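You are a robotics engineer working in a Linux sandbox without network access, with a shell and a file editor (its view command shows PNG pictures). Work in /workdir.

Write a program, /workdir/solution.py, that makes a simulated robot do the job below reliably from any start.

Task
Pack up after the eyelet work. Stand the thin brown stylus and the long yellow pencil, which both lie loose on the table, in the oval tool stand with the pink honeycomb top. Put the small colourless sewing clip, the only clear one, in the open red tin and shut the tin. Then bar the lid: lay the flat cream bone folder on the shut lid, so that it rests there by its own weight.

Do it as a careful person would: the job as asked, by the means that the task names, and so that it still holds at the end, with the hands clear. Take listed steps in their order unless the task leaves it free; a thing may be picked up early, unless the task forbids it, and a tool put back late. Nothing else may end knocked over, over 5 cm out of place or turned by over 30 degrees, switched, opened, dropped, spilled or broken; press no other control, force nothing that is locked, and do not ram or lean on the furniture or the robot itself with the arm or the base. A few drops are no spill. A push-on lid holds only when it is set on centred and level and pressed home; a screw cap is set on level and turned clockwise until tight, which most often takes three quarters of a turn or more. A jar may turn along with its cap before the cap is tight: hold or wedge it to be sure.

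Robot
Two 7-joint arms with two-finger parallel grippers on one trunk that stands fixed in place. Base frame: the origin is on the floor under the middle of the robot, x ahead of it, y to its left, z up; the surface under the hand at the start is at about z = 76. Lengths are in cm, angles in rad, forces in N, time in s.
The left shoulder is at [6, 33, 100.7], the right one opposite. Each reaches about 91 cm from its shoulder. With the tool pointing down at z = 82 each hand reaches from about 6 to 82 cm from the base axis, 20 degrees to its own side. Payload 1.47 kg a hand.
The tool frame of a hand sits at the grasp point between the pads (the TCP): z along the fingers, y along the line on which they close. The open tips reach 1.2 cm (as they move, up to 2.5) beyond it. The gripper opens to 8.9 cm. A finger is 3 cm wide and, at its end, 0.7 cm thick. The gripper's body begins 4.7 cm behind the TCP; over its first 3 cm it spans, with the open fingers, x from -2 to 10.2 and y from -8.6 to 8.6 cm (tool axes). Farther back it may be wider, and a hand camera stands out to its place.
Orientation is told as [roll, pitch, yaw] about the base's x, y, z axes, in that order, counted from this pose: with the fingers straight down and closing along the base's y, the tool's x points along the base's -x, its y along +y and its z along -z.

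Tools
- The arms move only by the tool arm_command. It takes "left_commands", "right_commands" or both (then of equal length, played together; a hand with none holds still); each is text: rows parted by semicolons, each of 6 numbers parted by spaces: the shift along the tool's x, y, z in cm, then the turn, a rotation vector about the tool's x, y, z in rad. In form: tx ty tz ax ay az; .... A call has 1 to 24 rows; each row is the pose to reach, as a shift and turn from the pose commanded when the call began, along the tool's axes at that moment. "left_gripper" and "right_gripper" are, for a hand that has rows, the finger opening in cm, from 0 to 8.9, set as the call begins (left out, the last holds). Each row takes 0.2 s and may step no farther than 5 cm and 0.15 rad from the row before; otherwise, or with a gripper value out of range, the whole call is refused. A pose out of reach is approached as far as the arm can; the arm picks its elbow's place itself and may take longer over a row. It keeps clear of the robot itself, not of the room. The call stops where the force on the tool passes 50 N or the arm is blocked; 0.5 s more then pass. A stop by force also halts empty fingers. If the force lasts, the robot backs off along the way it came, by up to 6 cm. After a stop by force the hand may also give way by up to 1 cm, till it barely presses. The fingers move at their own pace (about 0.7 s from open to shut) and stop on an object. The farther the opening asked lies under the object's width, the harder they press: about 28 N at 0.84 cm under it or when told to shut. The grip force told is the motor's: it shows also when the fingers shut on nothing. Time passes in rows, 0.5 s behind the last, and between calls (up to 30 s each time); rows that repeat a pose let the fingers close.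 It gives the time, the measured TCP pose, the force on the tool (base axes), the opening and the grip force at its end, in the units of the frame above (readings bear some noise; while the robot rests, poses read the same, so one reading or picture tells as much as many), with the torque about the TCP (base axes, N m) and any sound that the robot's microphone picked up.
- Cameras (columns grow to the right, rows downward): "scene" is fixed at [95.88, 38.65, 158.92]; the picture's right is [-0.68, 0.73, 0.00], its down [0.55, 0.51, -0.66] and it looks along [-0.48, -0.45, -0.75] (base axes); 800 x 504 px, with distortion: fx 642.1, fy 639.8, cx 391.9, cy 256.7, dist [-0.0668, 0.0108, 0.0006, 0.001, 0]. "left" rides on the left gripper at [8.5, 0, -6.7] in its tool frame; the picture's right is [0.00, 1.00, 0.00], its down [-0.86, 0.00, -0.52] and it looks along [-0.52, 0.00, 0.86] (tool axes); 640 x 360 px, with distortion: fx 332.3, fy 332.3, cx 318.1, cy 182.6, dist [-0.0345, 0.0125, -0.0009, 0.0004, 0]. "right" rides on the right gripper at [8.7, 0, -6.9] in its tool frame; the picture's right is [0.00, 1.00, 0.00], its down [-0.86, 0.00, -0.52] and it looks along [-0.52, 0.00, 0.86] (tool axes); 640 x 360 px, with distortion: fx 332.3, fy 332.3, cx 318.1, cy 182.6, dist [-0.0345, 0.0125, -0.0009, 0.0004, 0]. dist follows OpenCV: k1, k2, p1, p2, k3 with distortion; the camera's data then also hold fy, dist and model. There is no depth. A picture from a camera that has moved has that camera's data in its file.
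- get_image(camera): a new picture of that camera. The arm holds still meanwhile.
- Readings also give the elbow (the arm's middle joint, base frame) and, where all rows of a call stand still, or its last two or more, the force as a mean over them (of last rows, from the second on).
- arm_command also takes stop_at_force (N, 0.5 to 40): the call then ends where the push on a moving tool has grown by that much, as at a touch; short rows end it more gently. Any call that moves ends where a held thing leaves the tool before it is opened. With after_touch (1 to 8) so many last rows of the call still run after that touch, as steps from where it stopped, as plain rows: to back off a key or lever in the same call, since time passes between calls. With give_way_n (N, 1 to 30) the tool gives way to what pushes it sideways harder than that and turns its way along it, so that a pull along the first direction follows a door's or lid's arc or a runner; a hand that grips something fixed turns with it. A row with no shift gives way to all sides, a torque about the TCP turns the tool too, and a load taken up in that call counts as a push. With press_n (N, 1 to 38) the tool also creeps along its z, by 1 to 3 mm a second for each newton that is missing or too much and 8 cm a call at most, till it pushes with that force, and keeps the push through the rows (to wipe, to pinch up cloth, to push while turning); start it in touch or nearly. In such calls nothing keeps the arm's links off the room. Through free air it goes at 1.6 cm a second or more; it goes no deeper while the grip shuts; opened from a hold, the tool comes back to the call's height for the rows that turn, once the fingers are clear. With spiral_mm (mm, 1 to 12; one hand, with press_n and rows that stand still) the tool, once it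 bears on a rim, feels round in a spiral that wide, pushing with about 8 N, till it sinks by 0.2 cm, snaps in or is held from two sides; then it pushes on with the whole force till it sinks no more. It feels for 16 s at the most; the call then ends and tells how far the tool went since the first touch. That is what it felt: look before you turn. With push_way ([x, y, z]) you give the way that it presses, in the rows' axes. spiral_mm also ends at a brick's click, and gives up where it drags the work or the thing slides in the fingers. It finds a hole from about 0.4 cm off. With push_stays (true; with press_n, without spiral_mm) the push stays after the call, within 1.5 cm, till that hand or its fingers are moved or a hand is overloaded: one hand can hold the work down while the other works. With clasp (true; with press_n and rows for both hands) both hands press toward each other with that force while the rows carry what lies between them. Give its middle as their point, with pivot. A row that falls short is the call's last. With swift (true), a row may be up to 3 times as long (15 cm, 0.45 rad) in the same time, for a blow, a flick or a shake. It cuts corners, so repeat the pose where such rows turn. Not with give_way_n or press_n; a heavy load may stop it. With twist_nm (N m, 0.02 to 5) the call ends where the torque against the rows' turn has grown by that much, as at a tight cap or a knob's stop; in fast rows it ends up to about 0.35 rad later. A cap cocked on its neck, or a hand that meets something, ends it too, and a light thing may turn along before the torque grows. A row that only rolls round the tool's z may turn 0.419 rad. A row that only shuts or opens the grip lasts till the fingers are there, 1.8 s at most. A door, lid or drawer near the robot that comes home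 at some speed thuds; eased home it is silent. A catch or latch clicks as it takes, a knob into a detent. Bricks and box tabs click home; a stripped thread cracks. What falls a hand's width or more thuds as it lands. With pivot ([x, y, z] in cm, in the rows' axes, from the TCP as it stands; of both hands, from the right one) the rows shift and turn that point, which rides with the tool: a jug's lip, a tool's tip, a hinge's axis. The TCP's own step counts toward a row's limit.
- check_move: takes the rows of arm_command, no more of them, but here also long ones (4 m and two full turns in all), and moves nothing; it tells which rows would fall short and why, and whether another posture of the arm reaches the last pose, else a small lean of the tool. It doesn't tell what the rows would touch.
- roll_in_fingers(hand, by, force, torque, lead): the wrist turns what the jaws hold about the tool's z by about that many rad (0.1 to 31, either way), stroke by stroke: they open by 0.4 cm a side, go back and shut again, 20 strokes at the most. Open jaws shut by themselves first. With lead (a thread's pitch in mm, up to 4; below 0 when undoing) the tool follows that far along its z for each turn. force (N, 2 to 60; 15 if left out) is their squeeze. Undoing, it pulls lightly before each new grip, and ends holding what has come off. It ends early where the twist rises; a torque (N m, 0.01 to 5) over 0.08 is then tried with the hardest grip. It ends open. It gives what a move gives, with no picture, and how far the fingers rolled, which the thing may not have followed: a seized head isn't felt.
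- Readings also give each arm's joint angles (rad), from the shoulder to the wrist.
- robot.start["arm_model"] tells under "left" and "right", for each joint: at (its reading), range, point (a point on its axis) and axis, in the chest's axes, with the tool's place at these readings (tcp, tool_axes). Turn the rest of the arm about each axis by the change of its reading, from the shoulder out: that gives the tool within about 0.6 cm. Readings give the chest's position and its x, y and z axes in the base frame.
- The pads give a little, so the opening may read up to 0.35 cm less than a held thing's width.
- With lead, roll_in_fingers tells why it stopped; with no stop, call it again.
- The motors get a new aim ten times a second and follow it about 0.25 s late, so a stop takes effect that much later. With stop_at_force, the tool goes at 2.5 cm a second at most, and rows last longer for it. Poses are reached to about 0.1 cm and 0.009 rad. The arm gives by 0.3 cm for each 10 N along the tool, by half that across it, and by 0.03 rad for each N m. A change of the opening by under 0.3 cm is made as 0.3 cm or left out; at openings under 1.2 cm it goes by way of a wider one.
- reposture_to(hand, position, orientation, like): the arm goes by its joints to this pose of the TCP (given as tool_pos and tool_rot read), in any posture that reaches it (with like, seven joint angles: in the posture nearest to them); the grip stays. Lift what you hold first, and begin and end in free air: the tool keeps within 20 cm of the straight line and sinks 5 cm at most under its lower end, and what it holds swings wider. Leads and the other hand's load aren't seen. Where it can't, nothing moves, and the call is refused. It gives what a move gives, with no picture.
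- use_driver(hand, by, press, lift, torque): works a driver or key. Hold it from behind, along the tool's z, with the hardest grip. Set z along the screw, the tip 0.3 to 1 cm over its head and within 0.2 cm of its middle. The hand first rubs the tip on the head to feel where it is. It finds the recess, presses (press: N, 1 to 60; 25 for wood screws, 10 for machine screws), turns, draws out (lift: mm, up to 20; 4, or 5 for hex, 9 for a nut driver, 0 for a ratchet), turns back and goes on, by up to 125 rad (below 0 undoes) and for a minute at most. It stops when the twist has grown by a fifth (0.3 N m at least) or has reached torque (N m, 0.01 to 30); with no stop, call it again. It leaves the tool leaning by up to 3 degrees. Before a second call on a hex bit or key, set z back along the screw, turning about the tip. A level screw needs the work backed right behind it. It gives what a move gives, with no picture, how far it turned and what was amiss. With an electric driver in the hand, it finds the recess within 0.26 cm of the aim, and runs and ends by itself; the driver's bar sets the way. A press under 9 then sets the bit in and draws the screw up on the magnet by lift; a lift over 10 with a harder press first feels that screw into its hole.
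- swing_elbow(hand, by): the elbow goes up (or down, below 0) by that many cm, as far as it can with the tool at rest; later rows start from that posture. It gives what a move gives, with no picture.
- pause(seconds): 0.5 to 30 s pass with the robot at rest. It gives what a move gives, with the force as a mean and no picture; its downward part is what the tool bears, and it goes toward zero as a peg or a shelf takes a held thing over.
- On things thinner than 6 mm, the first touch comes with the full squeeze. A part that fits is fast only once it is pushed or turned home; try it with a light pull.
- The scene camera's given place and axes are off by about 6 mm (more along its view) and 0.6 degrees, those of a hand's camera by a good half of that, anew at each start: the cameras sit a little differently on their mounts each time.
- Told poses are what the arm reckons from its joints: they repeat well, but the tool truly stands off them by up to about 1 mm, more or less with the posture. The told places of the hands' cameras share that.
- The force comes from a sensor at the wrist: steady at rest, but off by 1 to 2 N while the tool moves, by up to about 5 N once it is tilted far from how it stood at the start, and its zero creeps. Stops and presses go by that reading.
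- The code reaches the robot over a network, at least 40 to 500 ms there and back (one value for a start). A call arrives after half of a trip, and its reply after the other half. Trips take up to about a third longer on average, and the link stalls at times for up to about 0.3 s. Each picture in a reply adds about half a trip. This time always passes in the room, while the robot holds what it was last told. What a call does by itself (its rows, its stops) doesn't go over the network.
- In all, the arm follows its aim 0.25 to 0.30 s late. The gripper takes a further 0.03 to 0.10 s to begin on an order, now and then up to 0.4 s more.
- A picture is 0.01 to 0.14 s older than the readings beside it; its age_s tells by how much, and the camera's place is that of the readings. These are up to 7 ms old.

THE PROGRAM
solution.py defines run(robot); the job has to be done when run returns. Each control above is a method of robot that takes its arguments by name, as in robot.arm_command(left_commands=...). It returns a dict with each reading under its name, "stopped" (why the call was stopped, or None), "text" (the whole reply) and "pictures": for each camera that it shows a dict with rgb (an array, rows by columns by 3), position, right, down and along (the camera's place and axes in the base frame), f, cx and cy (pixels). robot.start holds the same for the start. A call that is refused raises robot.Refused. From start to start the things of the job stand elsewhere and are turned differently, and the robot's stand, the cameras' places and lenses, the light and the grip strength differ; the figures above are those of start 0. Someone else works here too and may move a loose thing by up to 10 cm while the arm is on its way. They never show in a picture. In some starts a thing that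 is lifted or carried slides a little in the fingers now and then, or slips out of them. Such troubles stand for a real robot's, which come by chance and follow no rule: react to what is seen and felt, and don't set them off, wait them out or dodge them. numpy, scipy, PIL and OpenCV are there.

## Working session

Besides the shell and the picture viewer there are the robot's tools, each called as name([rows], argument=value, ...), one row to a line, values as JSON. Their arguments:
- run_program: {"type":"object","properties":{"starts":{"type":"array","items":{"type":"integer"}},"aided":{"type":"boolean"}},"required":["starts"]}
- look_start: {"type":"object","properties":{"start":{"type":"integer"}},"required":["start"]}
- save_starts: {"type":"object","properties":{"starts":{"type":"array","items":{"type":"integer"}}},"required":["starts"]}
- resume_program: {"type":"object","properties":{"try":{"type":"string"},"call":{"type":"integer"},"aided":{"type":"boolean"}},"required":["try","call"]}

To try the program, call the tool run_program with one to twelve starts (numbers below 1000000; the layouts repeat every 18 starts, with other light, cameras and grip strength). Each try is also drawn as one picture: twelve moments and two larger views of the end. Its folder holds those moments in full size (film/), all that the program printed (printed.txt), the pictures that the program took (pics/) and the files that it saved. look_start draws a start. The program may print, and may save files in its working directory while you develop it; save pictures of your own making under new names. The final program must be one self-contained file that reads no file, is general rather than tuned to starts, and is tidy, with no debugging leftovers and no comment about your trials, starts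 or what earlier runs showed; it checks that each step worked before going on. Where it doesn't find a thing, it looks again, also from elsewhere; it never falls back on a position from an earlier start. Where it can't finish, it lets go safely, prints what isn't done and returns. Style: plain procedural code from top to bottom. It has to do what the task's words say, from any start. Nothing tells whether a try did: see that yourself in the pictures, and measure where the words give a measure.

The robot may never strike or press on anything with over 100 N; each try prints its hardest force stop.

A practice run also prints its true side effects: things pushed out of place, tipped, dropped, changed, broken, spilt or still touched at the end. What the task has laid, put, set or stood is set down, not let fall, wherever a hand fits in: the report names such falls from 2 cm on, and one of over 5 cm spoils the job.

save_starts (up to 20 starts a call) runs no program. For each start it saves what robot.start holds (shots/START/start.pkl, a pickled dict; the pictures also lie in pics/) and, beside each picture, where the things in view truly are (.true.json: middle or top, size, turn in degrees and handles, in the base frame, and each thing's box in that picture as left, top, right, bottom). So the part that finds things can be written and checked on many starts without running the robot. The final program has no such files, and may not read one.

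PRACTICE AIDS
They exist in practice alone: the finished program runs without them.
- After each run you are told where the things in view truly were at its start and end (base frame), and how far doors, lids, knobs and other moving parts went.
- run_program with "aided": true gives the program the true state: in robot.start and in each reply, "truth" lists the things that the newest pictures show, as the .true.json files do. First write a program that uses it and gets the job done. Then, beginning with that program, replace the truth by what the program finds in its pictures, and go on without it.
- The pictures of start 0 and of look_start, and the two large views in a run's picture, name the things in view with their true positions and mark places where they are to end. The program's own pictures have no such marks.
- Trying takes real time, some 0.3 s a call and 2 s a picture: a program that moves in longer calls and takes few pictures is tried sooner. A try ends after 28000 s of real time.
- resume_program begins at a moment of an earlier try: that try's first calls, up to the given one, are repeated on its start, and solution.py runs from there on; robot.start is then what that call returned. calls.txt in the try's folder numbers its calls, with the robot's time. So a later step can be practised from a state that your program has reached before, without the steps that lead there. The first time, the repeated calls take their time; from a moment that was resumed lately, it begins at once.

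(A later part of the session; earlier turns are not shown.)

run_program(starts=[24,25,30,33,35,36,38,39,40,41,46,51], aided=true)

```text
start 24: the program ran to its end; ended at 392 s after 176 calls; force stops 0; side effects: none; picture: runs/049_start24/film.png
truly, at the start (base frame, cm): pencil middle [37.5, -21.7, 76.4], turned -90.0 degrees; tool stand middle [55.0, -8.0, 77.7], turned -90.0 degrees; embossing stylus middle [36.0, -0.9, 76.3], turned -90.0 degrees; sewing clip middle [51.0, 22.0, 76.3], turned -90.0 degrees; eyelet tin middle [50.0, 10.0, 76.5], turned -90.0 degrees; tin lid middle [50.0, 15.4, 80.4], turned to 115.0 degrees (shut 0.0, open 115.0); bone folder middle [73.6, -16.1, 76.5], turned -174.0 degrees; clip jaw middle [51.0, 21.8, 76.6], turned to -0.0 degrees (shut 0.0, open 32.0); eyelet middle [50.0, 12.2, 76.3], turned -53.0 degrees; eyelet middle [48.8, 10.0, 76.3], turned -53.0 degrees; eyelet middle [50.9, 11.1, 76.3], turned -53.0 degrees; eyelet middle [50.7, 8.9, 76.3], turned -53.0 degrees; eyelet middle [50.3, 7.8, 76.3], turned -53.0 degrees; pear card middle [72.5, -21.8, 77.6], turned 23.0 degrees; plain gift tag middle [63.2, 36.5, 76.0], turned 121.0 degrees; glue bottle middle [75.1, 1.4, 78.2], turned 146.0 degrees
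truly, at the end (base frame, cm): pencil middle [55.7, -10.2, 83.6], turned 166.0 degrees; tool stand middle [55.0, -8.0, 77.7], turned -90.0 degrees; embossing stylus middle [54.2, -5.4, 82.9], turned 175.0 degrees; eyelet tin middle [50.0, 9.9, 76.5], turned -90.0 degrees; tin lid middle [50.0, 9.9, 77.2], turned to 1.0 degrees (shut 0.0, open 115.0); bone folder middle [50.0, 10.1, 77.6], turned -135.0 degrees; plain gift tag middle [63.2, 36.5, 76.0], turned 121.0 degrees; tag end middle [65.6, 37.9, 76.0], turned to 0.0 degrees (shut 0.0, open 80.0); plain gift tag middle [66.0, 46.2, 76.0], turned 38.0 degrees; tag end middle [67.6, 44.1, 76.0], turned to 0.0 degrees (shut 0.0, open 80.0); rubber stamp middle [65.0, -56.0, 79.2], turned -80.0 degrees
truly, parts that move: tin lid turns from 0 (shut) to 115 (open) degrees: 115 at the start, 0.3 to 115 on the way, 1 at the end; clip jaw turns from 0 (shut) to 32 (open) degrees: -0 at the start, -0 to 2 on the way, -0 at the end; tag end turns from 0 (shut) to 80 (open) degrees: 0 at the start, 0 to 0 on the way, -0 at the end; clip jaw turns from 0 (shut) to 32 (open) degrees: -0 at the start, -0 to -0 on the way, -0 at the end; clip jaw turns from 0 (shut) to 32 (open) degrees: 2 at the start, 2 to 2 on the way, 2 at the end; tag end turns from 0 (shut) to 80 (open) degrees: 0 at the start, 0 to 0 on the way, 0 at the end; tag end turns from 0 (shut) to 80 (open) degrees: 0 at the start, 0 to 0 on the way, 0 at the end; booklet cover turns from 0 (shut) to 178 (open) degrees: -0 at the start, -0 to -0 on the way, -0 at the end

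start 25: the program ran to its end; ended at 431 s after 179 calls; force stops 0; side effects: none; picture: runs/049_start25/film.png
truly, at the start (base frame, cm): pencil middle [37.5, -26.8, 76.4], turned -90.0 degrees; tool stand middle [55.0, -13.0, 77.7], turned -90.0 degrees; embossing stylus middle [36.0, -5.9, 76.3], turned -90.0 degrees; sewing clip middle [51.0, 17.0, 76.3], turned -90.0 degrees; eyelet tin middle [50.0, 5.0, 76.5], turned -90.0 degrees; tin lid middle [50.0, 10.4, 80.4], turned to 115.0 degrees (shut 0.0, open 115.0); bone folder middle [73.6, -21.1, 76.5], turned -174.0 degrees; clip jaw middle [51.0, 16.8, 76.6], turned to -0.0 degrees (shut 0.0, open 32.0); eyelet middle [50.0, 7.2, 76.3], turned -53.0 degrees; eyelet middle [48.8, 5.0, 76.3], turned -53.0 degrees; eyelet middle [50.9, 6.1, 76.3], turned -53.0 degrees; eyelet middle [50.7, 3.9, 76.3], turned -53.0 degrees; eyelet middle [50.3, 2.8, 76.3], turned -53.0 degrees; plain gift tag middle [63.3, 31.5, 76.0], turned 121.0 degrees; tag end middle [65.6, 32.9, 76.0], turned to 0.0 degrees (shut 0.0, open 80.0); pear card middle [72.5, -26.8, 77.6], turned 23.0 degrees
truly, at the end (base frame, cm): pencil middle [55.0, -15.8, 83.9], turned -176.0 degrees; tool stand middle [55.0, -13.0, 77.7], turned -90.0 degrees; embossing stylus middle [55.2, -10.4, 82.9], turned 168.0 degrees; eyelet tin middle [50.2, 4.6, 76.5], turned -89.0 degrees; tin lid middle [50.2, 4.6, 77.2], turned to 1.0 degrees (shut 0.0, open 115.0); bone folder middle [50.0, 4.4, 77.6], turned -134.0 degrees; plain gift tag middle [63.3, 31.5, 76.0], turned 121.0 degrees; tag end middle [65.6, 32.9, 76.0], turned to 0.0 degrees (shut 0.0, open 80.0); plain gift tag middle [66.0, 41.2, 76.0], turned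 38.0 degrees; tag end middle [67.6, 39.1, 76.0], turned to 0.0 degrees (shut 0.0, open 80.0); album page middle [67.5, 51.5, 76.0], turned -73.0 degrees
truly, parts that move: tin lid turns from 0 (shut) to 115 (open) degrees: 115 at the start, 0.1 to 115 on the way, 1 at the end; clip jaw turns from 0 (shut) to 32 (open) degrees: -0 at the start, -0 to 2 on the way, -0 at the end; tag end turns from 0 (shut) to 80 (open) degrees: 0 at the start, 0 to 0 on the way, -0 at the end; clip jaw turns from 0 (shut) to 32 (open) degrees: -0 at the start, -0 to -0 on the way, -0 at the end; clip jaw turns from 0 (shut) to 32 (open) degrees: 2 at the start, 2 to 2 on the way, 2 at the end; tag end turns from 0 (shut) to 80 (open) degrees: 0 at the start, 0 to 0 on the way, 0 at the end; tag end turns from 0 (shut) to 80 (open) degrees: 0 at the start, 0 to 0 on the way, 0 at the end; booklet cover turns from 0 (shut) to 178 (open) degrees: -0 at the start, -0 to -0 on the way, -0 at the end

start 30: the program ran to its end; ended at 482 s after 227 calls; force stops 0; side effects: none; picture: runs/049_start30/film.png
truly, at the start (base frame, cm): pencil middle [47.5, -31.8, 76.4], turned -90.0 degrees; tool stand middle [65.0, -18.0, 77.7], turned -90.0 degrees; embossing stylus middle [46.0, -10.9, 76.3], turned -90.0 degrees; sewing clip middle [61.0, 12.0, 76.3], turned -90.0 degrees; eyelet tin middle [60.0, 0.0, 76.5], turned -90.0 degrees; tin lid middle [60.0, 5.4, 80.4], turned to 115.0 degrees (shut 0.0, open 115.0); bone folder middle [83.6, -26.1, 76.5], turned -174.0 degrees; clip jaw middle [61.0, 11.8, 76.6], turned to -0.0 degrees (shut 0.0, open 32.0); eyelet middle [58.8, 0.0, 76.3], turned -53.0 degrees; eyelet middle [60.0, 2.2, 76.3], turned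 -53.0 degrees; eyelet middle [60.9, 1.1, 76.3], turned -53.0 degrees; eyelet middle [60.7, -1.1, 76.3], turned -53.0 degrees; eyelet middle [60.3, -2.2, 76.3], turned -53.0 degrees
truly, at the end (base frame, cm): pencil middle [65.0, -21.1, 83.9], turned 155.0 degrees; tool stand middle [65.0, -18.0, 77.7], turned -90.0 degrees; embossing stylus middle [65.3, -15.4, 82.9], turned 176.0 degrees; sewing clip middle [62.1, -1.4, 76.6], turned -89.0 degrees; eyelet tin middle [60.0, -0.4, 76.5], turned -89.0 degrees; tin lid middle [60.0, -0.4, 77.3], turned to 1.8 degrees (shut 0.0, open 115.0); bone folder middle [60.0, -0.2, 77.6], turned -180.0 degrees
truly, parts that move: tin lid turns from 0 (shut) to 115 (open) degrees: 115 at the start, 0 to 115 on the way, 1.8 at the end; clip jaw turns from 0 (shut) to 32 (open) degrees: -0 at the start, -0 to 2 on the way, -0 at the end; tag end turns from 0 (shut) to 80 (open) degrees: 0 at the start, 0 to 0 on the way, 0 at the end; clip jaw turns from 0 (shut) to 32 (open) degrees: -0 at the start, -0 to -0 on the way, -0 at the end; clip jaw turns from 0 (shut) to 32 (open) degrees: 2 at the start, 2 to 2 on the way, 2 at the end; booklet cover turns from 0 (shut) to 178 (open) degrees: -0 at the start, -0 to -0 on the way, -0 at the end; tag end turns from 0 (shut) to 80 (open) degrees: 0 at the start, 0 to 0 on the way, 0 at the end; tag end turns from 0 (shut) to 80 (open) degrees: -0 at the start, -0 to -0 on the way, -0 at the end

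start 33: the program ran to its end; ended at 413 s after 205 calls; force stops 0; side effects: none; picture: runs/049_start33/film.png
truly, at the start (base frame, cm): pencil middle [42.5, -31.7, 76.4], turned -90.0 degrees; tool stand middle [60.0, -18.0, 77.7], turned -90.0 degrees; embossing stylus middle [41.0, -10.9, 76.3], turned -90.0 degrees; sewing clip middle [56.0, 12.0, 76.3], turned -90.0 degrees; eyelet tin middle [55.0, 0.0, 76.5], turned -90.0 degrees; tin lid middle [55.0, 5.4, 80.4], turned to 115.0 degrees (shut 0.0, open 115.0); bone folder middle [78.6, -26.1, 76.5], turned -174.0 degrees; clip jaw middle [56.0, 11.8, 76.6], turned to -0.0 degrees (shut 0.0, open 32.0); eyelet middle [55.0, 2.2, 76.3], turned -53.0 degrees; eyelet middle [53.8, 0.0, 76.3], turned -53.0 degrees; eyelet middle [55.9, 1.1, 76.3], turned -53.0 degrees; eyelet middle [55.7, -1.1, 76.3], turned -53.0 degrees; eyelet middle [55.3, -2.2, 76.3], turned -53.0 degrees; plain gift tag middle [68.2, 26.5, 76.0], turned 121.0 degrees; tag end middle [70.6, 27.9, 76.0], turned to 0.0 degrees (shut 0.0, open 80.0); plain gift tag middle [71.0, 36.2, 76.0], turned 38.0 degrees
truly, at the end (base frame, cm): pencil middle [60.0, -20.8, 83.9], turned 158.0 degrees; tool stand middle [60.0, -18.0, 77.7], turned -90.0 degrees; embossing stylus middle [60.1, -15.3, 82.9], turned -173.0 degrees; sewing clip middle [53.4, -2.0, 76.7], turned -133.0 degrees; eyelet tin middle [54.9, 0.0, 76.5], turned -90.0 degrees; tin lid middle [54.9, 0.0, 77.2], turned to 1.0 degrees (shut 0.0, open 115.0); bone folder middle [54.8, -0.8, 77.6], turned 178.0 degrees; plain gift tag middle [68.2, 26.5, 76.0], turned 121.0 degrees; plain gift tag middle [71.0, 36.2, 76.0], turned 38.0 degrees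; tag end middle [70.6, 27.9, 76.0], turned to 0.0 degrees (shut 0.0, open 80.0)
truly, parts that move: tin lid turns from 0 (shut) to 115 (open) degrees: 115 at the start, 0.1 to 115 on the way, 1 at the end; clip jaw turns from 0 (shut) to 32 (open) degrees: -0 at the start, -0 to 2 on the way, 2 at the end; tag end turns from 0 (shut) to 80 (open) degrees: 0 at the start, 0 to 0 on the way, 0 at the end; tag end turns from 0 (shut) to 80 (open) degrees: 0 at the start, 0 to 0 on the way, 0 at the end; tag end turns from 0 (shut) to 80 (open) degrees: 0 at the start, 0 to 0 on the way, 0 at the end; clip jaw turns from 0 (shut) to 32 (open) degrees: -0 at the start, -0 to -0 on the way, -0 at the end; clip jaw turns from 0 (shut) to 32 (open) degrees: 2 at the start, 2 to 2 on the way, 2 at the end; booklet cover turns from 0 (shut) to 178 (open) degrees: -0 at the start, -0 to -0 on the way, -0 at the end
Trouble: the tin isn't where it was

start 35: the program ran to its end; ended at 583 s after 284 calls; force stops 0; side effects: bone folder was dropped, not set down; picture: runs/049_start35/film.png
truly, at the start (base frame, cm): pencil middle [32.5, -31.8, 76.4], turned -90.0 degrees; tool stand middle [50.0, -18.0, 77.7], turned -90.0 degrees; embossing stylus middle [31.0, -10.9, 76.3], turned -90.0 degrees; sewing clip middle [46.0, 12.0, 76.3], turned -90.0 degrees; eyelet tin middle [45.0, 0.0, 76.5], turned -90.0 degrees; tin lid middle [45.0, 5.4, 80.4], turned to 115.0 degrees (shut 0.0, open 115.0); bone folder middle [68.6, -26.1, 76.5], turned -174.0 degrees; clip jaw middle [46.0, 11.8, 76.6], turned to -0.0 degrees (shut 0.0, open 32.0); eyelet middle [45.0, 2.2, 76.3], turned -53.0 degrees; eyelet middle [43.8, 0.0, 76.3], turned -53.0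 degrees; eyelet middle [45.9, 1.1, 76.3], turned -53.0 degrees; eyelet middle [45.7, -1.1, 76.3], turned -53.0 degrees; eyelet middle [45.3, -2.2, 76.3], turned -53.0 degrees; plain gift tag middle [58.3, 26.5, 76.0], turned 121.0 degrees
truly, at the end (base frame, cm): pencil middle [50.1, -20.8, 83.9], turned 138.0 degrees; tool stand middle [50.0, -18.0, 77.7], turned -90.0 degrees; embossing stylus middle [49.4, -15.4, 82.9], turned 171.0 degrees; eyelet tin middle [45.4, 0.6, 76.5], turned -93.0 degrees; tin lid middle [45.4, 0.6, 77.2], turned to 0.9 degrees (shut 0.0, open 115.0); bone folder middle [45.5, 0.8, 77.6], turned -137.0 degrees; pear card middle [67.6, -32.1, 77.7], turned 15.0 degrees; rubber stamp middle [60.0, -66.0, 79.2], turned -80.0 degrees; ruler middle [71.6, -42.1, 76.2], turned -33.0 degrees
truly, parts that move: tin lid turns from 0 (shut) to 115 (open) degrees: 115 at the start, 0.5 to 115 on the way, 0.9 at the end; clip jaw turns from 0 (shut) to 32 (open) degrees: -0 at the start, -0 to 2 on the way, -0 at the end; tag end turns from 0 (shut) to 80 (open) degrees: 0 at the start, 0 to 0 on the way, 0 at the end; tag end turns from 0 (shut) to 80 (open) degrees: 0 at the start, 0 to 0 on the way, 0 at the end; clip jaw turns from 0 (shut) to 32 (open) degrees: 2 at the start, 2 to 2 on the way, 2 at the end; booklet cover turns from 0 (shut) to 178 (open) degrees: -0 at the start, -0 to -0 on the way, -0 at the end; clip jaw turns from 0 (shut) to 32 (open) degrees: 2.1 at the start, 2.1 to 2.1 on the way, 2.1 at the end; tag end turns from 0 (shut) to 80 (open) degrees: -0 at the start, -0 to -0 on the way, -0 at the end
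Trouble: stopped in row 11 (left hand): the held thing left the tool;

start 36: the program ran to its end; ended at 382 s after 178 calls; force stops 0; side effects: none; picture: runs/049_start36/film.png
truly, at the start (base frame, cm): pencil middle [42.5, -21.8, 76.4], turned -90.0 degrees; tool stand middle [60.0, -8.0, 77.7], turned -90.0 degrees; embossing stylus middle [41.0, -0.9, 76.3], turned -90.0 degrees; sewing clip middle [56.0, 22.0, 76.3], turned -90.0 degrees; eyelet tin middle [55.0, 10.0, 76.5], turned -90.0 degrees; tin lid middle [55.0, 15.4, 80.4], turned to 115.0 degrees (shut 0.0, open 115.0); bone folder middle [78.6, -16.1, 76.5], turned -174.0 degrees; clip jaw middle [56.0, 21.8, 76.6], turned to -0.0 degrees (shut 0.0, open 32.0); eyelet middle [55.0, 12.2, 76.3], turned -53.0 degrees; eyelet middle [53.8, 10.0, 76.3], turned -53.0 degrees; eyelet middle [55.9, 11.1, 76.3], turned -53.0 degrees; eyelet middle [55.7, 8.9, 76.3], turned -53.0 degrees; eyelet middle [55.3, 7.8, 76.3], turned -53.0 degrees; plain gift tag middle [68.3, 36.5, 76.0], turned 121.0 degrees; tag end middle [70.6, 37.9, 76.0], turned to 0.0 degrees (shut 0.0, open 80.0); clip jaw middle [76.9, 5.2, 76.8], turned to 2.0 degrees (shut 0.0, open 32.0)
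truly, at the end (base frame, cm): pencil middle [59.9, -10.8, 83.9], turned 163.0 degrees; tool stand middle [60.0, -8.0, 77.7], turned -90.0 degrees; embossing stylus middle [59.3, -5.4, 82.9], turned -172.0 degrees; eyelet tin middle [55.0, 9.7, 76.5], turned -91.0 degrees; tin lid middle [55.0, 9.7, 77.2], turned to 1.0 degrees (shut 0.0, open 115.0); bone folder middle [54.9, 9.9, 77.6], turned -136.0 degrees; plain gift tag middle [68.3, 36.5, 76.0], turned 121.0 degrees; tag end middle [70.6, 37.9, 76.0], turned to 0.0 degrees (shut 0.0, open 80.0); plain gift tag middle [71.0, 46.2, 76.0], turned 38.0 degrees; tag end middle [72.6, 44.1, 76.0], turned to 0.0 degrees (shut 0.0, open 80.0)
truly, parts that move: tin lid turns from 0 (shut) to 115 (open) degrees: 115 at the start, 0.1 to 115 on the way, 1 at the end; clip jaw turns from 0 (shut) to 32 (open) degrees: -0 at the start, -0 to -0 on the way, -0 at the end; tag end turns from 0 (shut) to 80 (open) degrees: 0 at the start, 0 to 0 on the way, 0 at the end; clip jaw turns from 0 (shut) to 32 (open) degrees: 2 at the start, 2 to 2 on the way, 2 at the end; clip jaw turns from 0 (shut) to 32 (open) degrees: -0 at the start, -0 to 2 on the way, -0 at the end; booklet cover turns from 0 (shut) to 178 (open) degrees: -0 at the start, -0 to -0 on the way, -0 at the end; clip jaw turns from 0 (shut) to 32 (open) degrees: -0 at the start, -0 to -0 on the way, -0 at the end; clip jaw turns from 0 (shut) to 32 (open) degrees: -0 at the start, -0 to -0 on the way, -0 at the end

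start 38: the program ran to its end; ended at 623 s after 324 calls; force stops 0; side effects: none; picture: runs/049_start38/film.png
truly, at the start (base frame, cm): pencil middle [37.5, -16.8, 76.4], turned -90.0 degrees; tool stand middle [55.0, -3.0, 77.7], turned -90.0 degrees; embossing stylus middle [36.0, 4.1, 76.3], turned -90.0 degrees; sewing clip middle [51.0, 27.0, 76.3], turned -90.0 degrees; eyelet tin middle [50.0, 15.0, 76.5], turned -90.0 degrees; tin lid middle [50.0, 20.4, 80.4], turned to 115.0 degrees (shut 0.0, open 115.0); bone folder middle [73.6, -11.1, 76.5], turned -174.0 degrees; clip jaw middle [51.0, 26.8, 76.6], turned to -0.0 degrees (shut 0.0, open 32.0); eyelet middle [50.0, 17.2, 76.3], turned -53.0 degrees; eyelet middle [48.8, 15.0, 76.3], turned -53.0 degrees; eyelet middle [50.9, 16.1, 76.3], turned -53.0 degrees; eyelet middle [50.7, 13.9, 76.3], turned -53.0 degrees; eyelet middle [50.3, 12.8, 76.3], turned -53.0 degrees; plain gift tag middle [63.3, 41.5, 76.0], turned 121.0 degrees
truly, at the end (base frame, cm): pencil middle [55.7, -5.2, 83.6], turned 179.0 degrees; tool stand middle [55.0, -3.0, 77.7], turned -90.0 degrees; embossing stylus middle [54.3, -0.4, 82.9], turned -165.0 degrees; eyelet tin middle [50.1, 15.4, 76.5], turned -90.0 degrees; tin lid middle [50.1, 15.4, 77.2], turned to 0.8 degrees (shut 0.0, open 115.0); bone folder middle [50.3, 15.4, 77.6], turned -180.0 degrees; plain gift tag middle [63.3, 41.5, 76.0], turned 121.0 degrees; tag end middle [65.6, 42.9, 76.0], turned to 0.0 degrees (shut 0.0, open 80.0); rubber stamp middle [65.0, -51.0, 79.2], turned -80.0 degrees; plain gift tag middle [66.0, 51.2, 76.0], turned 38.0 degrees; tag end middle [67.6, 49.1, 76.0], turned to 0.0 degrees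 (shut 0.0, open 80.0)
truly, parts that move: tin lid turns from 0 (shut) to 115 (open) degrees: 115 at the start, 0.5 to 115 on the way, 0.8 at the end; clip jaw turns from 0 (shut) to 32 (open) degrees: -0 at the start, -0 to 2 on the way, -0 at the end; clip jaw turns from 0 (shut) to 32 (open) degrees: -0 at the start, -0 to -0 on the way, -0 at the end; clip jaw turns from 0 (shut) to 32 (open) degrees: 2 at the start, 2 to 2 on the way, 2 at the end; tag end turns from 0 (shut) to 80 (open) degrees: 0 at the start, 0 to 0 on the way, -0 at the end; booklet cover turns from 0 (shut) to 178 (open) degrees: -0 at the start, -0 to -0 on the way, -0 at the end; pliers handle turns from 0 (shut) to 8 (open) degrees: -0 at the start, -0 to -0 on the way, -0 at the end; clip jaw turns from 0 (shut) to 32 (open) degrees: -0 at the start, -0 to -0 on the way, -0 at the end
Trouble: the pencil keeps shifting in the fingers
Trouble: the tin isn't where it was

start 39: the program ran to its end; ended at 408 s after 206 calls; force stops 0; side effects: none; picture: runs/049_start39/film.png
truly, at the start (base frame, cm): pencil middle [32.5, -31.8, 76.4], turned -90.0 degrees; tool stand middle [50.0, -18.0, 77.7], turned -90.0 degrees; embossing stylus middle [31.0, -10.9, 76.3], turned -90.0 degrees; sewing clip middle [46.0, 12.0, 76.3], turned -90.0 degrees; eyelet tin middle [45.0, 0.0, 76.5], turned -90.0 degrees; tin lid middle [45.0, 5.4, 80.4], turned to 115.0 degrees (shut 0.0, open 115.0); bone folder middle [68.6, -26.1, 76.5], turned -174.0 degrees; clip jaw middle [46.0, 11.8, 76.6], turned to -0.0 degrees (shut 0.0, open 32.0); eyelet middle [45.0, 2.2, 76.3], turned -53.0 degrees; eyelet middle [43.8, 0.0, 76.3], turned -53.0 degrees; eyelet middle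 [45.9, 1.1, 76.3], turned -53.0 degrees; eyelet middle [45.7, -1.1, 76.3], turned -53.0 degrees; eyelet middle [45.3, -2.2, 76.3], turned -53.0 degrees; plain gift tag middle [58.3, 26.5, 76.0], turned 121.0 degrees; pear card middle [67.5, -31.8, 77.6], turned 23.0 degrees; tag end middle [60.6, 27.9, 76.0], turned to 0.0 degrees (shut 0.0, open 80.0)
truly, at the end (base frame, cm): pencil middle [50.2, -20.6, 83.8], turned 138.0 degrees; tool stand middle [50.0, -18.0, 77.7], turned -90.0 degrees; embossing stylus middle [49.3, -15.4, 82.9], turned -170.0 degrees; eyelet tin middle [45.0, -0.1, 76.5], turned -90.0 degrees; tin lid middle [45.0, -0.1, 77.2], turned to 1.1 degrees (shut 0.0, open 115.0); bone folder middle [44.9, -0.1, 77.6], turned -135.0 degrees; plain gift tag middle [58.3, 26.5, 76.0], turned 121.0 degrees; plain gift tag middle [61.0, 36.2, 76.0], turned 38.0 degrees; tag end middle [60.6, 27.9, 76.0], turned to 0.0 degrees (shut 0.0, open 80.0); tag end middle [62.6, 34.1, 76.0], turned to 0.0 degrees (shut 0.0, open 80.0); album page middle [62.5, 46.5, 76.0], turned -73.0 degrees; pear card middle [67.5, -31.7, 77.5], turned 23.0 degrees; offcut card middle [67.9, -37.1, 76.0], turned 19.0 degrees; garden photo middle [70.5, 28.5, 76.0], turned -109.0 degrees; ruler middle [71.6, -42.1, 76.2], turned -33.0 degrees; beach photo middle [72.0, 37.5, 76.0], turned -66.0 degrees
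truly, parts that move: tin lid turns from 0 (shut) to 115 (open) degrees: 115 at the start, 0.2 to 115 on the way, 1.1 at the end; clip jaw turns from 0 (shut) to 32 (open) degrees: -0 at the start, -0 to 2 on the way, -0 at the end; tag end turns from 0 (shut) to 80 (open) degrees: 0 at the start, 0 to 0 on the way, -0 at the end; tag end turns from 0 (shut) to 80 (open) degrees: 0 at the start, 0 to 0 on the way, 0 at the end; tag end turns from 0 (shut) to 80 (open) degrees: 0 at the start, 0 to 0 on the way, 0 at the end; clip jaw turns from 0 (shut) to 32 (open) degrees: 2 at the start, 2 to 2 on the way, 2 at the end; booklet cover turns from 0 (shut) to 178 (open) degrees: -0 at the start, -0 to -0 on the way, -0 at the end; clip jaw turns from 0 (shut) to 32 (open) degrees: 2.1 at the start, 2.1 to 2.1 on the way, 2.1 at the end

start 40: the program ran to its end; ended at 397 s after 192 calls; force stops 0; side effects: eyelet tipped; picture: runs/049_start40/film.png
truly, at the start (base frame, cm): pencil middle [37.5, -11.7, 76.4], turned -90.0 degrees; tool stand middle [55.0, 2.0, 77.7], turned -90.0 degrees; embossing stylus middle [36.0, 9.1, 76.3], turned -90.0 degrees; sewing clip middle [51.0, 32.0, 76.3], turned -90.0 degrees; eyelet tin middle [50.0, 20.0, 76.5], turned -90.0 degrees; tin lid middle [50.0, 25.4, 80.4], turned to 115.0 degrees (shut 0.0, open 115.0); bone folder middle [73.6, -6.1, 76.5], turned -174.0 degrees; eyelet middle [48.8, 20.0, 76.3], turned -53.0 degrees; eyelet middle [50.0, 22.2, 76.3], turned -53.0 degrees; eyelet middle [50.9, 21.1, 76.3], turned -53.0 degrees; clip jaw middle [51.0, 31.8, 76.6], turned to -0.0 degrees (shut 0.0, open 32.0); eyelet middle [50.7, 18.9, 76.3], turned -53.0 degrees; eyelet middle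 [50.3, 17.8, 76.3], turned -53.0 degrees; pear card middle [72.5, -11.8, 77.6], turned 23.0 degrees; offcut card middle [72.9, -17.1, 76.0], turned 19.0 degrees; glue bottle middle [75.1, 11.4, 78.2], turned 146.0 degrees
truly, at the end (base frame, cm): pencil middle [55.0, -0.8, 83.9], turned 177.0 degrees; tool stand middle [55.0, 2.0, 77.7], turned -90.0 degrees; embossing stylus middle [54.2, 4.6, 82.9], turned -179.0 degrees; eyelet tin middle [49.9, 19.6, 76.5], turned -89.0 degrees; tin lid middle [49.9, 19.6, 77.2], turned to 0.9 degrees (shut 0.0, open 115.0); bone folder middle [50.1, 19.6, 77.6], turned -179.0 degrees; rubber stamp middle [65.0, -46.0, 79.2], turned -80.0 degrees; title card middle [65.0, -58.0, 76.0], turned -94.0 degrees
truly, parts that move: tin lid turns from 0 (shut) to 115 (open) degrees: 115 at the start, 0.4 to 115 on the way, 0.9 at the end; clip jaw turns from 0 (shut) to 32 (open) degrees: -0 at the start, -0 to 2 on the way, -0 at the end; clip jaw turns from 0 (shut) to 32 (open) degrees: -0 at the start, -0 to -0 on the way, -0 at the end; clip jaw turns from 0 (shut) to 32 (open) degrees: 2 at the start, 2 to 2 on the way, 2 at the end; tag end turns from 0 (shut) to 80 (open) degrees: 0 at the start, 0 to 0 on the way, -0 at the end; pliers handle turns from 0 (shut) to 8 (open) degrees: -0 at the start, -0 to -0 on the way, -0 at the end; clip jaw turns from 0 (shut) to 32 (open) degrees: -0 at the start, -0 to -0 on the way, -0 at the end; clip jaw turns from 0 (shut) to 32 (open) degrees: -0 at the start, -0 to -0 on the way, -0 at the end

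start 41: the program ran to its end; ended at 708 s after 303 calls; force stops 0; side effects: none; picture: runs/049_start41/film.png
truly, at the start (base frame, cm): pencil middle [42.5, -11.8, 76.4], turned -90.0 degrees; tool stand middle [60.0, 2.0, 77.7], turned -90.0 degrees; embossing stylus middle [41.0, 9.1, 76.3], turned -90.0 degrees; sewing clip middle [56.0, 32.0, 76.3], turned -90.0 degrees; eyelet tin middle [55.0, 20.0, 76.5], turned -90.0 degrees; tin lid middle [55.0, 25.4, 80.4], turned to 115.0 degrees (shut 0.0, open 115.0); bone folder middle [78.6, -6.1, 76.5], turned -174.0 degrees; clip jaw middle [56.0, 31.8, 76.6], turned to -0.0 degrees (shut 0.0, open 32.0); eyelet middle [55.0, 22.2, 76.3], turned -53.0 degrees; eyelet middle [53.8, 20.0, 76.3], turned -53.0 degrees; eyelet middle [55.9, 21.1, 76.3], turned -53.0 degrees; eyelet middle [55.7, 18.9, 76.3], turned -53.0 degrees; eyelet middle [55.3, 17.8, 76.3], turned -53.0 degrees; plain gift tag middle [68.3, 46.5, 76.0], turned 121.0 degrees; pear card middle [77.5, -11.8, 77.6], turned 23.0 degrees; tag end middle [70.6, 47.9, 76.0], turned to 0.0 degrees (shut 0.0, open 80.0)
truly, at the end (base frame, cm): pencil middle [60.0, -0.8, 83.9], turned 176.0 degrees; tool stand middle [60.0, 2.0, 77.7], turned -90.0 degrees; embossing stylus middle [59.3, 4.6, 82.9], turned -165.0 degrees; sewing clip middle [54.1, 23.1, 76.5], turned 74.0 degrees; eyelet tin middle [59.4, 20.4, 76.5], turned -64.0 degrees; tin lid middle [57.0, 25.2, 80.4], turned to 115.0 degrees (shut 0.0, open 115.0); bone folder middle [78.6, -6.1, 76.5], turned -174.0 degrees; clip jaw middle [54.3, 23.3, 76.5], turned to -0.0 degrees (shut 0.0, open 32.0); eyelet middle [56.7, 22.1, 76.3], turned -25.0 degrees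; eyelet middle [57.8, 21.2, 76.3], turned -25.0 degrees; eyelet middle [59.3, 19.9, 76.3], turned -67.0 degrees; eyelet middle [58.8, 18.9, 76.3], turned -44.0 degrees; eyelet middle [59.4, 17.8, 76.3], turned -42.0 degrees; rubber stamp middle [70.0, -46.0, 79.2], turned -80.0 degrees
truly, parts that move: tin lid turns from 0 (shut) to 115 (open) degrees: 115 at the start, 115 to 115 on the way, 115 at the end; clip jaw turns from 0 (shut) to 32 (open) degrees: -0 at the start, -0 to 2 on the way, -0 at the end; tag end turns from 0 (shut) to 80 (open) degrees: 0 at the start, 0 to 0 on the way, -0 at the end; clip jaw turns from 0 (shut) to 32 (open) degrees: -0 at the start, -0 to -0 on the way, -0 at the end; clip jaw turns from 0 (shut) to 32 (open) degrees: 2 at the start, 2 to 2 on the way, 2 at the end; booklet cover turns from 0 (shut) to 178 (open) degrees: -0 at the start, -0 to -0 on the way, -0 at the end; pliers handle turns from 0 (shut) to 8 (open) degrees: -0 at the start, -0 to -0 on the way, -0 at the end; clip jaw turns from 0 (shut) to 32 (open) degrees: -0 at the start, -0 to -0 on the way, -0 at the end
Trouble: the clip wasn't found
Trouble: there is no room to get at the clip
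Trouble: there is no room to get at the clip
Trouble: there is no room to get at the clip
Trouble: there is no room to get at the clip
Trouble: there is no room to get at the clip
Trouble: there is no room to get at the clip
Not done: put the clip in the tin
Not done: shut the tin
Not done: lay the folder on the lid

start 46: the program ran to its end; ended at 531 s after 243 calls; force stops 0; side effects: none; picture: runs/049_start46/film.png
truly, at the start (base frame, cm): pencil middle [47.5, -16.8, 76.4], turned -90.0 degrees; tool stand middle [65.0, -3.0, 77.7], turned -90.0 degrees; embossing stylus middle [46.0, 4.1, 76.3], turned -90.0 degrees; sewing clip middle [61.0, 27.0, 76.3], turned -90.0 degrees; eyelet tin middle [60.0, 15.0, 76.5], turned -90.0 degrees; tin lid middle [60.0, 20.4, 80.4], turned to 115.0 degrees (shut 0.0, open 115.0); bone folder middle [83.6, -11.1, 76.5], turned -174.0 degrees; clip jaw middle [61.0, 26.8, 76.6], turned to -0.0 degrees (shut 0.0, open 32.0); eyelet middle [58.8, 15.0, 76.3], turned -53.0 degrees; eyelet middle [60.0, 17.2, 76.3], turned -53.0 degrees; eyelet middle [60.9, 16.1, 76.3], turned -53.0 degrees; eyelet middle [60.7, 13.9, 76.3], turned -53.0 degrees; eyelet middle [60.3, 12.8, 76.3], turned -53.0 degrees
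truly, at the end (base frame, cm): pencil middle [65.1, -5.7, 83.9], turned 167.0 degrees; tool stand middle [65.0, -3.0, 77.7], turned -90.0 degrees; embossing stylus middle [64.3, -0.3, 82.9], turned 169.0 degrees; eyelet tin middle [60.0, 14.9, 76.5], turned -91.0 degrees; tin lid middle [60.0, 14.9, 77.2], turned to 1.1 degrees (shut 0.0, open 115.0); bone folder middle [60.2, 15.0, 77.6], turned -137.0 degrees
truly, parts that move: tin lid turns from 0 (shut) to 115 (open) degrees: 115 at the start, 0 to 115 on the way, 1.1 at the end; clip jaw turns from 0 (shut) to 32 (open) degrees: -0 at the start, -0 to 2 on the way, -0 at the end; clip jaw turns from 0 (shut) to 32 (open) degrees: -0 at the start, -0 to -0 on the way, -0 at the end; clip jaw turns from 0 (shut) to 32 (open) degrees: 2 at the start, 2 to 2 on the way, 2 at the end; pliers handle turns from 0 (shut) to 8 (open) degrees: -0 at the start, -0 to -0 on the way, -0 at the end; tag end turns from 0 (shut) to 80 (open) degrees: -0 at the start, -0 to -0 on the way, -0 at the end; clip jaw turns from 0 (shut) to 32 (open) degrees: -0 at the start, -0 to -0 on the way, -0 at the end; clip jaw turns from 0 (shut) to 32 (open) degrees: -0 at the start, -0 to -0 on the way, -0 at the end
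Trouble: the tin isn't where it was

start 51: the program ran to its end; ended at 650 s after 273 calls; force stops 0; side effects: none; picture: runs/049_start51/film.png
truly, at the start (base frame, cm): pencil middle [42.5, -31.8, 76.4], turned -90.0 degrees; tool stand middle [60.0, -18.0, 77.7], turned -90.0 degrees; embossing stylus middle [41.0, -10.9, 76.3], turned -90.0 degrees; sewing clip middle [56.0, 12.0, 76.3], turned -90.0 degrees; eyelet tin middle [55.0, 0.0, 76.5], turned -90.0 degrees; tin lid middle [55.0, 5.4, 80.4], turned to 115.0 degrees (shut 0.0, open 115.0); bone folder middle [78.6, -26.1, 76.5], turned -174.0 degrees; eyelet middle [53.8, 0.0, 76.3], turned -53.0 degrees; eyelet middle [55.0, 2.2, 76.3], turned -53.0 degrees; clip jaw middle [56.0, 11.8, 76.6], turned to -0.0 degrees (shut 0.0, open 32.0); eyelet middle [55.9, 1.1, 76.3], turned -53.0 degrees; eyelet middle [55.7, -1.1, 76.3], turned -53.0 degrees; eyelet middle [55.3, -2.2, 76.3], turned -53.0 degrees
truly, at the end (base frame, cm): pencil middle [60.1, -20.9, 83.9], turned 161.0 degrees; tool stand middle [60.0, -18.0, 77.7], turned -90.0 degrees; embossing stylus middle [60.1, -15.4, 82.9], turned 180.0 degrees; eyelet tin middle [55.2, 0.0, 76.5], turned -94.0 degrees; tin lid middle [55.2, 0.0, 77.2], turned to 1.3 degrees (shut 0.0, open 115.0); bone folder middle [55.3, 0.0, 77.6], turned 132.0 degrees
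truly, parts that move: tin lid turns from 0 (shut) to 115 (open) degrees: 115 at the start, 0.3 to 115 on the way, 1.3 at the end; clip jaw turns from 0 (shut) to 32 (open) degrees: -0 at the start, -0 to 2 on the way, 2 at the end; tag end turns from 0 (shut) to 80 (open) degrees: 0 at the start, 0 to 0 on the way, -0 at the end; tag end turns from 0 (shut) to 80 (open) degrees: 0 at the start, 0 to 0 on the way, 0 at the end; tag end turns from 0 (shut) to 80 (open) degrees: 0 at the start, 0 to 0 on the way, 0 at the end; clip jaw turns from 0 (shut) to 32 (open) degrees: -0 at the start, -0 to -0 on the way, -0 at the end; clip jaw turns from 0 (shut) to 32 (open) degrees: 2 at the start, 1.9 to 2.3 on the way, 2 at the end; booklet cover turns from 0 (shut) to 178 (open) degrees: -0 at the start, -0 to -0 on the way, -0 at the end
Trouble: the tin isn't where it was
Trouble: the tin isn't where it was
```

```bash
cd /workdir; for r in 33 38 46 51; do echo == $r; grep -B12 "Trouble: the tin isn't" runs/049_start$r/log.txt | grep -E "PIC|match|recog|fit_rim|plan|Trouble" | cut -c1-170; done; echo; echo == 41; awk '/INJECTED DROP clip/{f=1} f' runs/049_start41/log.txt | grep -E "INJ|MOVED|Trouble|draw_out_clip/(move|set|lower)|pinch/(move|lower)|recognise \('clip|clip_at" | cut -c1-180 | head -40; echo == 40;  awk '/INJECTED DROP clip/{f=1} f' runs/049_start40/log.txt | grep -E "INJ|MOVED|Trouble|draw_out_clip/(move|set|lower)|pinch/(move|lower)|recognise \('clip|clip_at|let_go" | cut -c1-180 | head -30
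```

```text
== 33
  PIC p32_lay_folder-follow offset [-0.52  0.26 -0.53] real 633
     match ('shut tin', array([54.81,  0.15,  1.56]), 0.3)
     recognise ('shut tin', None, ([54.9, 0.1, 76.5], -90.0, 0))
  PIC p33_lay_folder-follow offset [-0.52  0.26 -0.53] real 639
     match ('shut tin', array([54.87,  0.15,  1.56]), 0.26)
     recognise ('shut tin', None, ([54.9, 0.1, 76.5], -90.0, 0))
Trouble: the tin isn't where it was
== 38
  PIC p50_lay_folder-follow offset [-0.02  0.4  -0.15] real 893
     match ('shut tin', array([50.13, 15.27,  1.59]), 0.28)
     recognise ('shut tin', None, ([50.0, 15.2, 76.5], -90.0, 0))
  PIC p51_lay_folder-follow offset [-0.02  0.4  -0.15] real 898
     match ('shut tin', array([50.15, 15.21,  1.58]), 0.36)
     recognise ('shut tin', None, ([50.0, 15.2, 76.5], -90.0, 0))
Trouble: the tin isn't where it was
== 46
  PIC p31_put_clip-follow offset [-0.45 -0.2   0.3 ] real 582
     fit_rim (array([60.04, 15.74,  1.56]), 0.05)
     match ('open tin', array([61.09, 14.4 ,  3.35]), 0.18)
     recognise ('open tin', None, ([60.0, 15.0, 76.5], -90.0, 0))
  PIC p32_put_clip-follow offset [-0.45 -0.2   0.3 ] real 588
     fit_rim (array([59.99, 15.1 ,  1.58]), 0.1)
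     match ('open tin', array([53.95, 25.21,  6.17]), 0.71)
     recognise ('open tin', None, ([60.0, 15.0, 76.5], -90.0, 0))
Trouble: the tin isn't where it was
== 51
  PIC p34_lay_folder-follow offset [ 0.13  0.08 -0.68] real 761
     match ('shut tin', array([55.59,  0.13,  1.42]), 0.38)
     recognise ('shut tin', None, ([55.6, 0.3, 76.5], -97.0, 0))
  PIC p35_lay_folder-follow offset [ 0.13  0.08 -0.68] real 766
     match ('shut tin', array([55.6 ,  0.12,  1.41]), 0.33)
     recognise ('shut tin', None, ([55.6, 0.3, 76.5], -97.0, 0))
Trouble: the tin isn't where it was
  PIC p38_lay_folder-follow offset [ 0.13  0.08 -0.68] real 841
     match ('shut tin', array([55.63,  0.15,  1.43]), 0.4)
     recognise ('shut tin', None, ([55.6, 0.3, 76.5], -97.0, 0))
  PIC p39_lay_folder-follow offset [ 0.13  0.08 -0.68] real 846
     match ('shut tin', array([55.56,  0.14,  1.42]), 0.39)
     recognise ('shut tin', None, ([55.6, 0.3, 76.5], -97.0, 0))
Trouble: the tin isn't where it was

== 41
INJECTED DROP clip [42.87 18.74 81.67 -0.53 -0.    0.01]
  MOVED sewing clip [42.9, 18.7, 79.4] 150.0 -> [42.9, 18.7, 76.3] 145.0 0
Trouble: the fingers have lost the clip
     clip_at_tin (None, ([42.9, 18.7, 76.3], 145.0, 0))
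     clip_at_tin (None, ([42.9, 18.7, 76.3], 145.0, 0))
     recognise ('clip', array([42.92, 18.63,  2.53]), ([42.9, 18.7, 76.3], 145.0, 0))
   362.8 put_clip/pinch/lower/move/command l 1 [42.88 18.68 79.54 -0.61  0.    0.01] w 2.28 F [-0.2, 0.6, 0.4]    
   365.0 put_clip/pinch/lower/move/command l 7 [42.93 18.64 78.53 -0.61  0.    0.01] w 2.28 F [-0.5, 0.5, 1.3] stopped in row   
   367.6 put_clip/pinch/move/command l 6 [42.9  18.6  80.03 -0.61 -0.   -0.  ] w 0.99 F [-0.1, 0.3, 0.2]    ([42.9, 18.6, 77.8], 145.0, 0)
  MOVED sewing clip [42.9, 18.6, 78.8] 145.0 -> [49.7, 18.2, 76.3] 82.0 0
Trouble: the fingers have lost the clip
     clip_at_tin (None, ([49.7, 18.2, 76.3], 82.0, 0))
     clip_at_tin (None, ([49.7, 18.2, 76.3], 82.0, 0))
     recognise ('clip', array([49.63, 18.17,  1.36]), ([49.7, 18.2, 76.3], 82.0, 0))
   399.7 put_clip/draw_out_clip/lower/move/command l 1 [44.1  17.9  79.93  0.05  0.6   0.03] w 3.83 F [0.1, 0.9, 0.8]    
   401.9 put_clip/draw_out_clip/lower/move/command l 7 [44.25 17.86 78.87  0.05  0.6   0.04] w 3.83 F [-0.2, 1.0, 1.4] stopped in row   
   405.2 put_clip/draw_out_clip/move/command l 11 [49.19 18.13 79.02  0.06  0.6   0.03] w 3.83 F [0.1, 1.0, 0.7]    
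  MOVED sewing clip [49.7, 18.2, 76.3] 82.0 -> [54.1, 23.1, 76.5] 74.0 90
  MOVED eyelet tin [55.0, 20.0, 76.5] -90.0 -> [59.4, 20.4, 76.5] -64.0 0
   406.8 put_clip/draw_out_clip/set_opening/command l 1 [49.14 18.15 79.01  0.06  0.6   0.03] w 0.0 F [0.0, 1.0, 0.8]    
   409.8 put_clip/draw_out_clip/move/command l 10 [44.27 17.92 78.98  0.06  0.61  0.03] w 0.0 F [0.2, 1.0, 0.7]    
   411.4 put_clip/draw_out_clip/set_opening/command l 1 [44.21 17.83 78.98  0.06  0.61  0.04] w 3.89 F [0.0, 1.1, 0.8]    
     recognise ('clip', None, ([54.1, 23.1, 76.5], 74.0, 90))
     recognise ('clip', None, ([54.1, 23.1, 76.5], 74.0, 90))
     recognise ('clip', None, ([54.1, 23.1, 76.5], 74.0, 90))
     recognise ('clip', None, ([54.1, 23.1, 76.5], 74.0, 90))
     recognise ('clip', None, ([54.1, 23.1, 76.5], 74.0, 90))
     recognise ('clip', None, ([54.1, 23.1, 76.5], 74.0, 90))
Trouble: the clip wasn't found
     clip_at_tin (None, ([54.1, 23.1, 76.5], 74.0, 90))
     clip_at_tin (None, ([54.1, 23.1, 76.5], 74.0, 90))
     recognise ('clip', array([53.85, 23.17,  1.45]), ([54.1, 23.1, 76.5], 74.0, 90))
     recognise ('clip', array([54.05, 23.13,  1.24]), ([54.1, 23.1, 76.5], 74.0, 90))
Trouble: there is no room to get at the clip
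     clip_at_tin (None, ([54.1, 23.1, 76.5], 74.0, 90))
     clip_at_tin (None, ([54.1, 23.1, 76.5], 74.0, 90))
     recognise ('clip', array([54.03, 23.14,  1.21]), ([54.1, 23.1, 76.5], 74.0, 90))
Trouble: there is no room to get at the clip
     clip_at_tin (None, ([54.1, 23.1, 76.5], 74.0, 90))
     clip_at_tin (None, ([54.1, 23.1, 76.5], 74.0, 90))
== 40
INJECTED DROP clip [40.87 21.96 81.78 -0.52 -0.    0.  ]
  MOVED sewing clip [41.0, 21.9, 79.5] 150.0 -> [40.9, 22.0, 76.3] 151.0 0
Trouble: the fingers have lost the clip
     clip_at_tin (None, ([40.9, 22.0, 76.3], 151.0, 0))
     clip_at_tin (None, ([40.9, 22.0, 76.3], 151.0, 0))
     recognise ('clip', array([40.91, 21.94,  2.63]), ([40.9, 22.0, 76.3], 151.0, 0))
   269.8 put_clip/pinch/lower/move/command l 1 [40.94 21.89 79.87 -0.51  0.26 -0.14] w 2.24 F [-0.7, 0.3, 0.5]    
   271.7 put_clip/pinch/lower/move/command l 7 [40.96 21.88 78.85 -0.51  0.26 -0.14] w 2.28 F [-2.5, 0.3, 3.1] stopped in row   
   274.0 put_clip/pinch/move/command l 6 [40.91 21.85 80.28 -0.51  0.26 -0.16] w 0.99 F [-0.4, 0.3, 0.3]    ([40.8, 21.9, 77.8], 151.0, 1)
INJECTED DROP clip [51.98 18.31 82.46 -1.57  0.   -0.3 ]
  MOVED sewing clip [52.0, 18.5, 79.9] 90.0 -> [51.6, 18.9, 76.5] 90.0 6
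Trouble: the fingers have lost the clip
     clip_at_tin ((array([-1.12, -1.68,  0.  ]), np.True_), ([51.6, 18.9, 76.5], 90.0, 6))
   338.1 lay_folder/pinch/lower/move/command l 2 [69.38 -6.64 80.12  0.1   0.45  0.04] w 3.15 F [-0.5, 0.0, 0.5]    
   339.9 lay_folder/pinch/lower/move/command l 7 [69.29 -6.59 79.04  0.1   0.45  0.05] w 3.15 F [-0.2, -0.2, 0.7] stopped in row   
   342.5 lay_folder/pinch/move/command l 8 [65.35 -6.94 80.6   0.1   0.45  0.05] w 1.82 F [-0.5, 0.0, 0.1]    ([69.7, -6.5, 78.0], -174.0, 1)
INJECTED DROP folder [60.28  7.05 89.49  0.06  0.45  0.03]
  MOVED bone folder [64.7, 7.3, 86.9] -176.0 -> [64.2, 19.9, 76.5] 165.0 1
Trouble: the fingers have lost the folder
   375.5 lay_folder/pinch/lower/move/command l 1 [62.09 20.31 80.05 -0.27  0.29 -0.08] w 3.15 F [-0.7, 0.2, 0.5]    
   377.6 lay_folder/pinch/lower/move/command l 7 [62.1  20.41 78.8  -0.27  0.29 -0.08] w 3.15 F [-0.8, -0.1, 0.5] stopped in row   
   379.6 lay_folder/pinch/move/command l 6 [62.1  20.4  80.28 -0.27  0.29 -0.08] w 1.82 F [-0.9, 0.2, -0.4]    ([64.2, 19.9, 77.9], 166.0, 0)
   390.9 lay_folder/let_go/set_opening/command l 1 [48.02 19.89 80.13 -0.01  0.31 -0.  ] w 3.12 F [-0.8, 0.2, 0.6]    
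```

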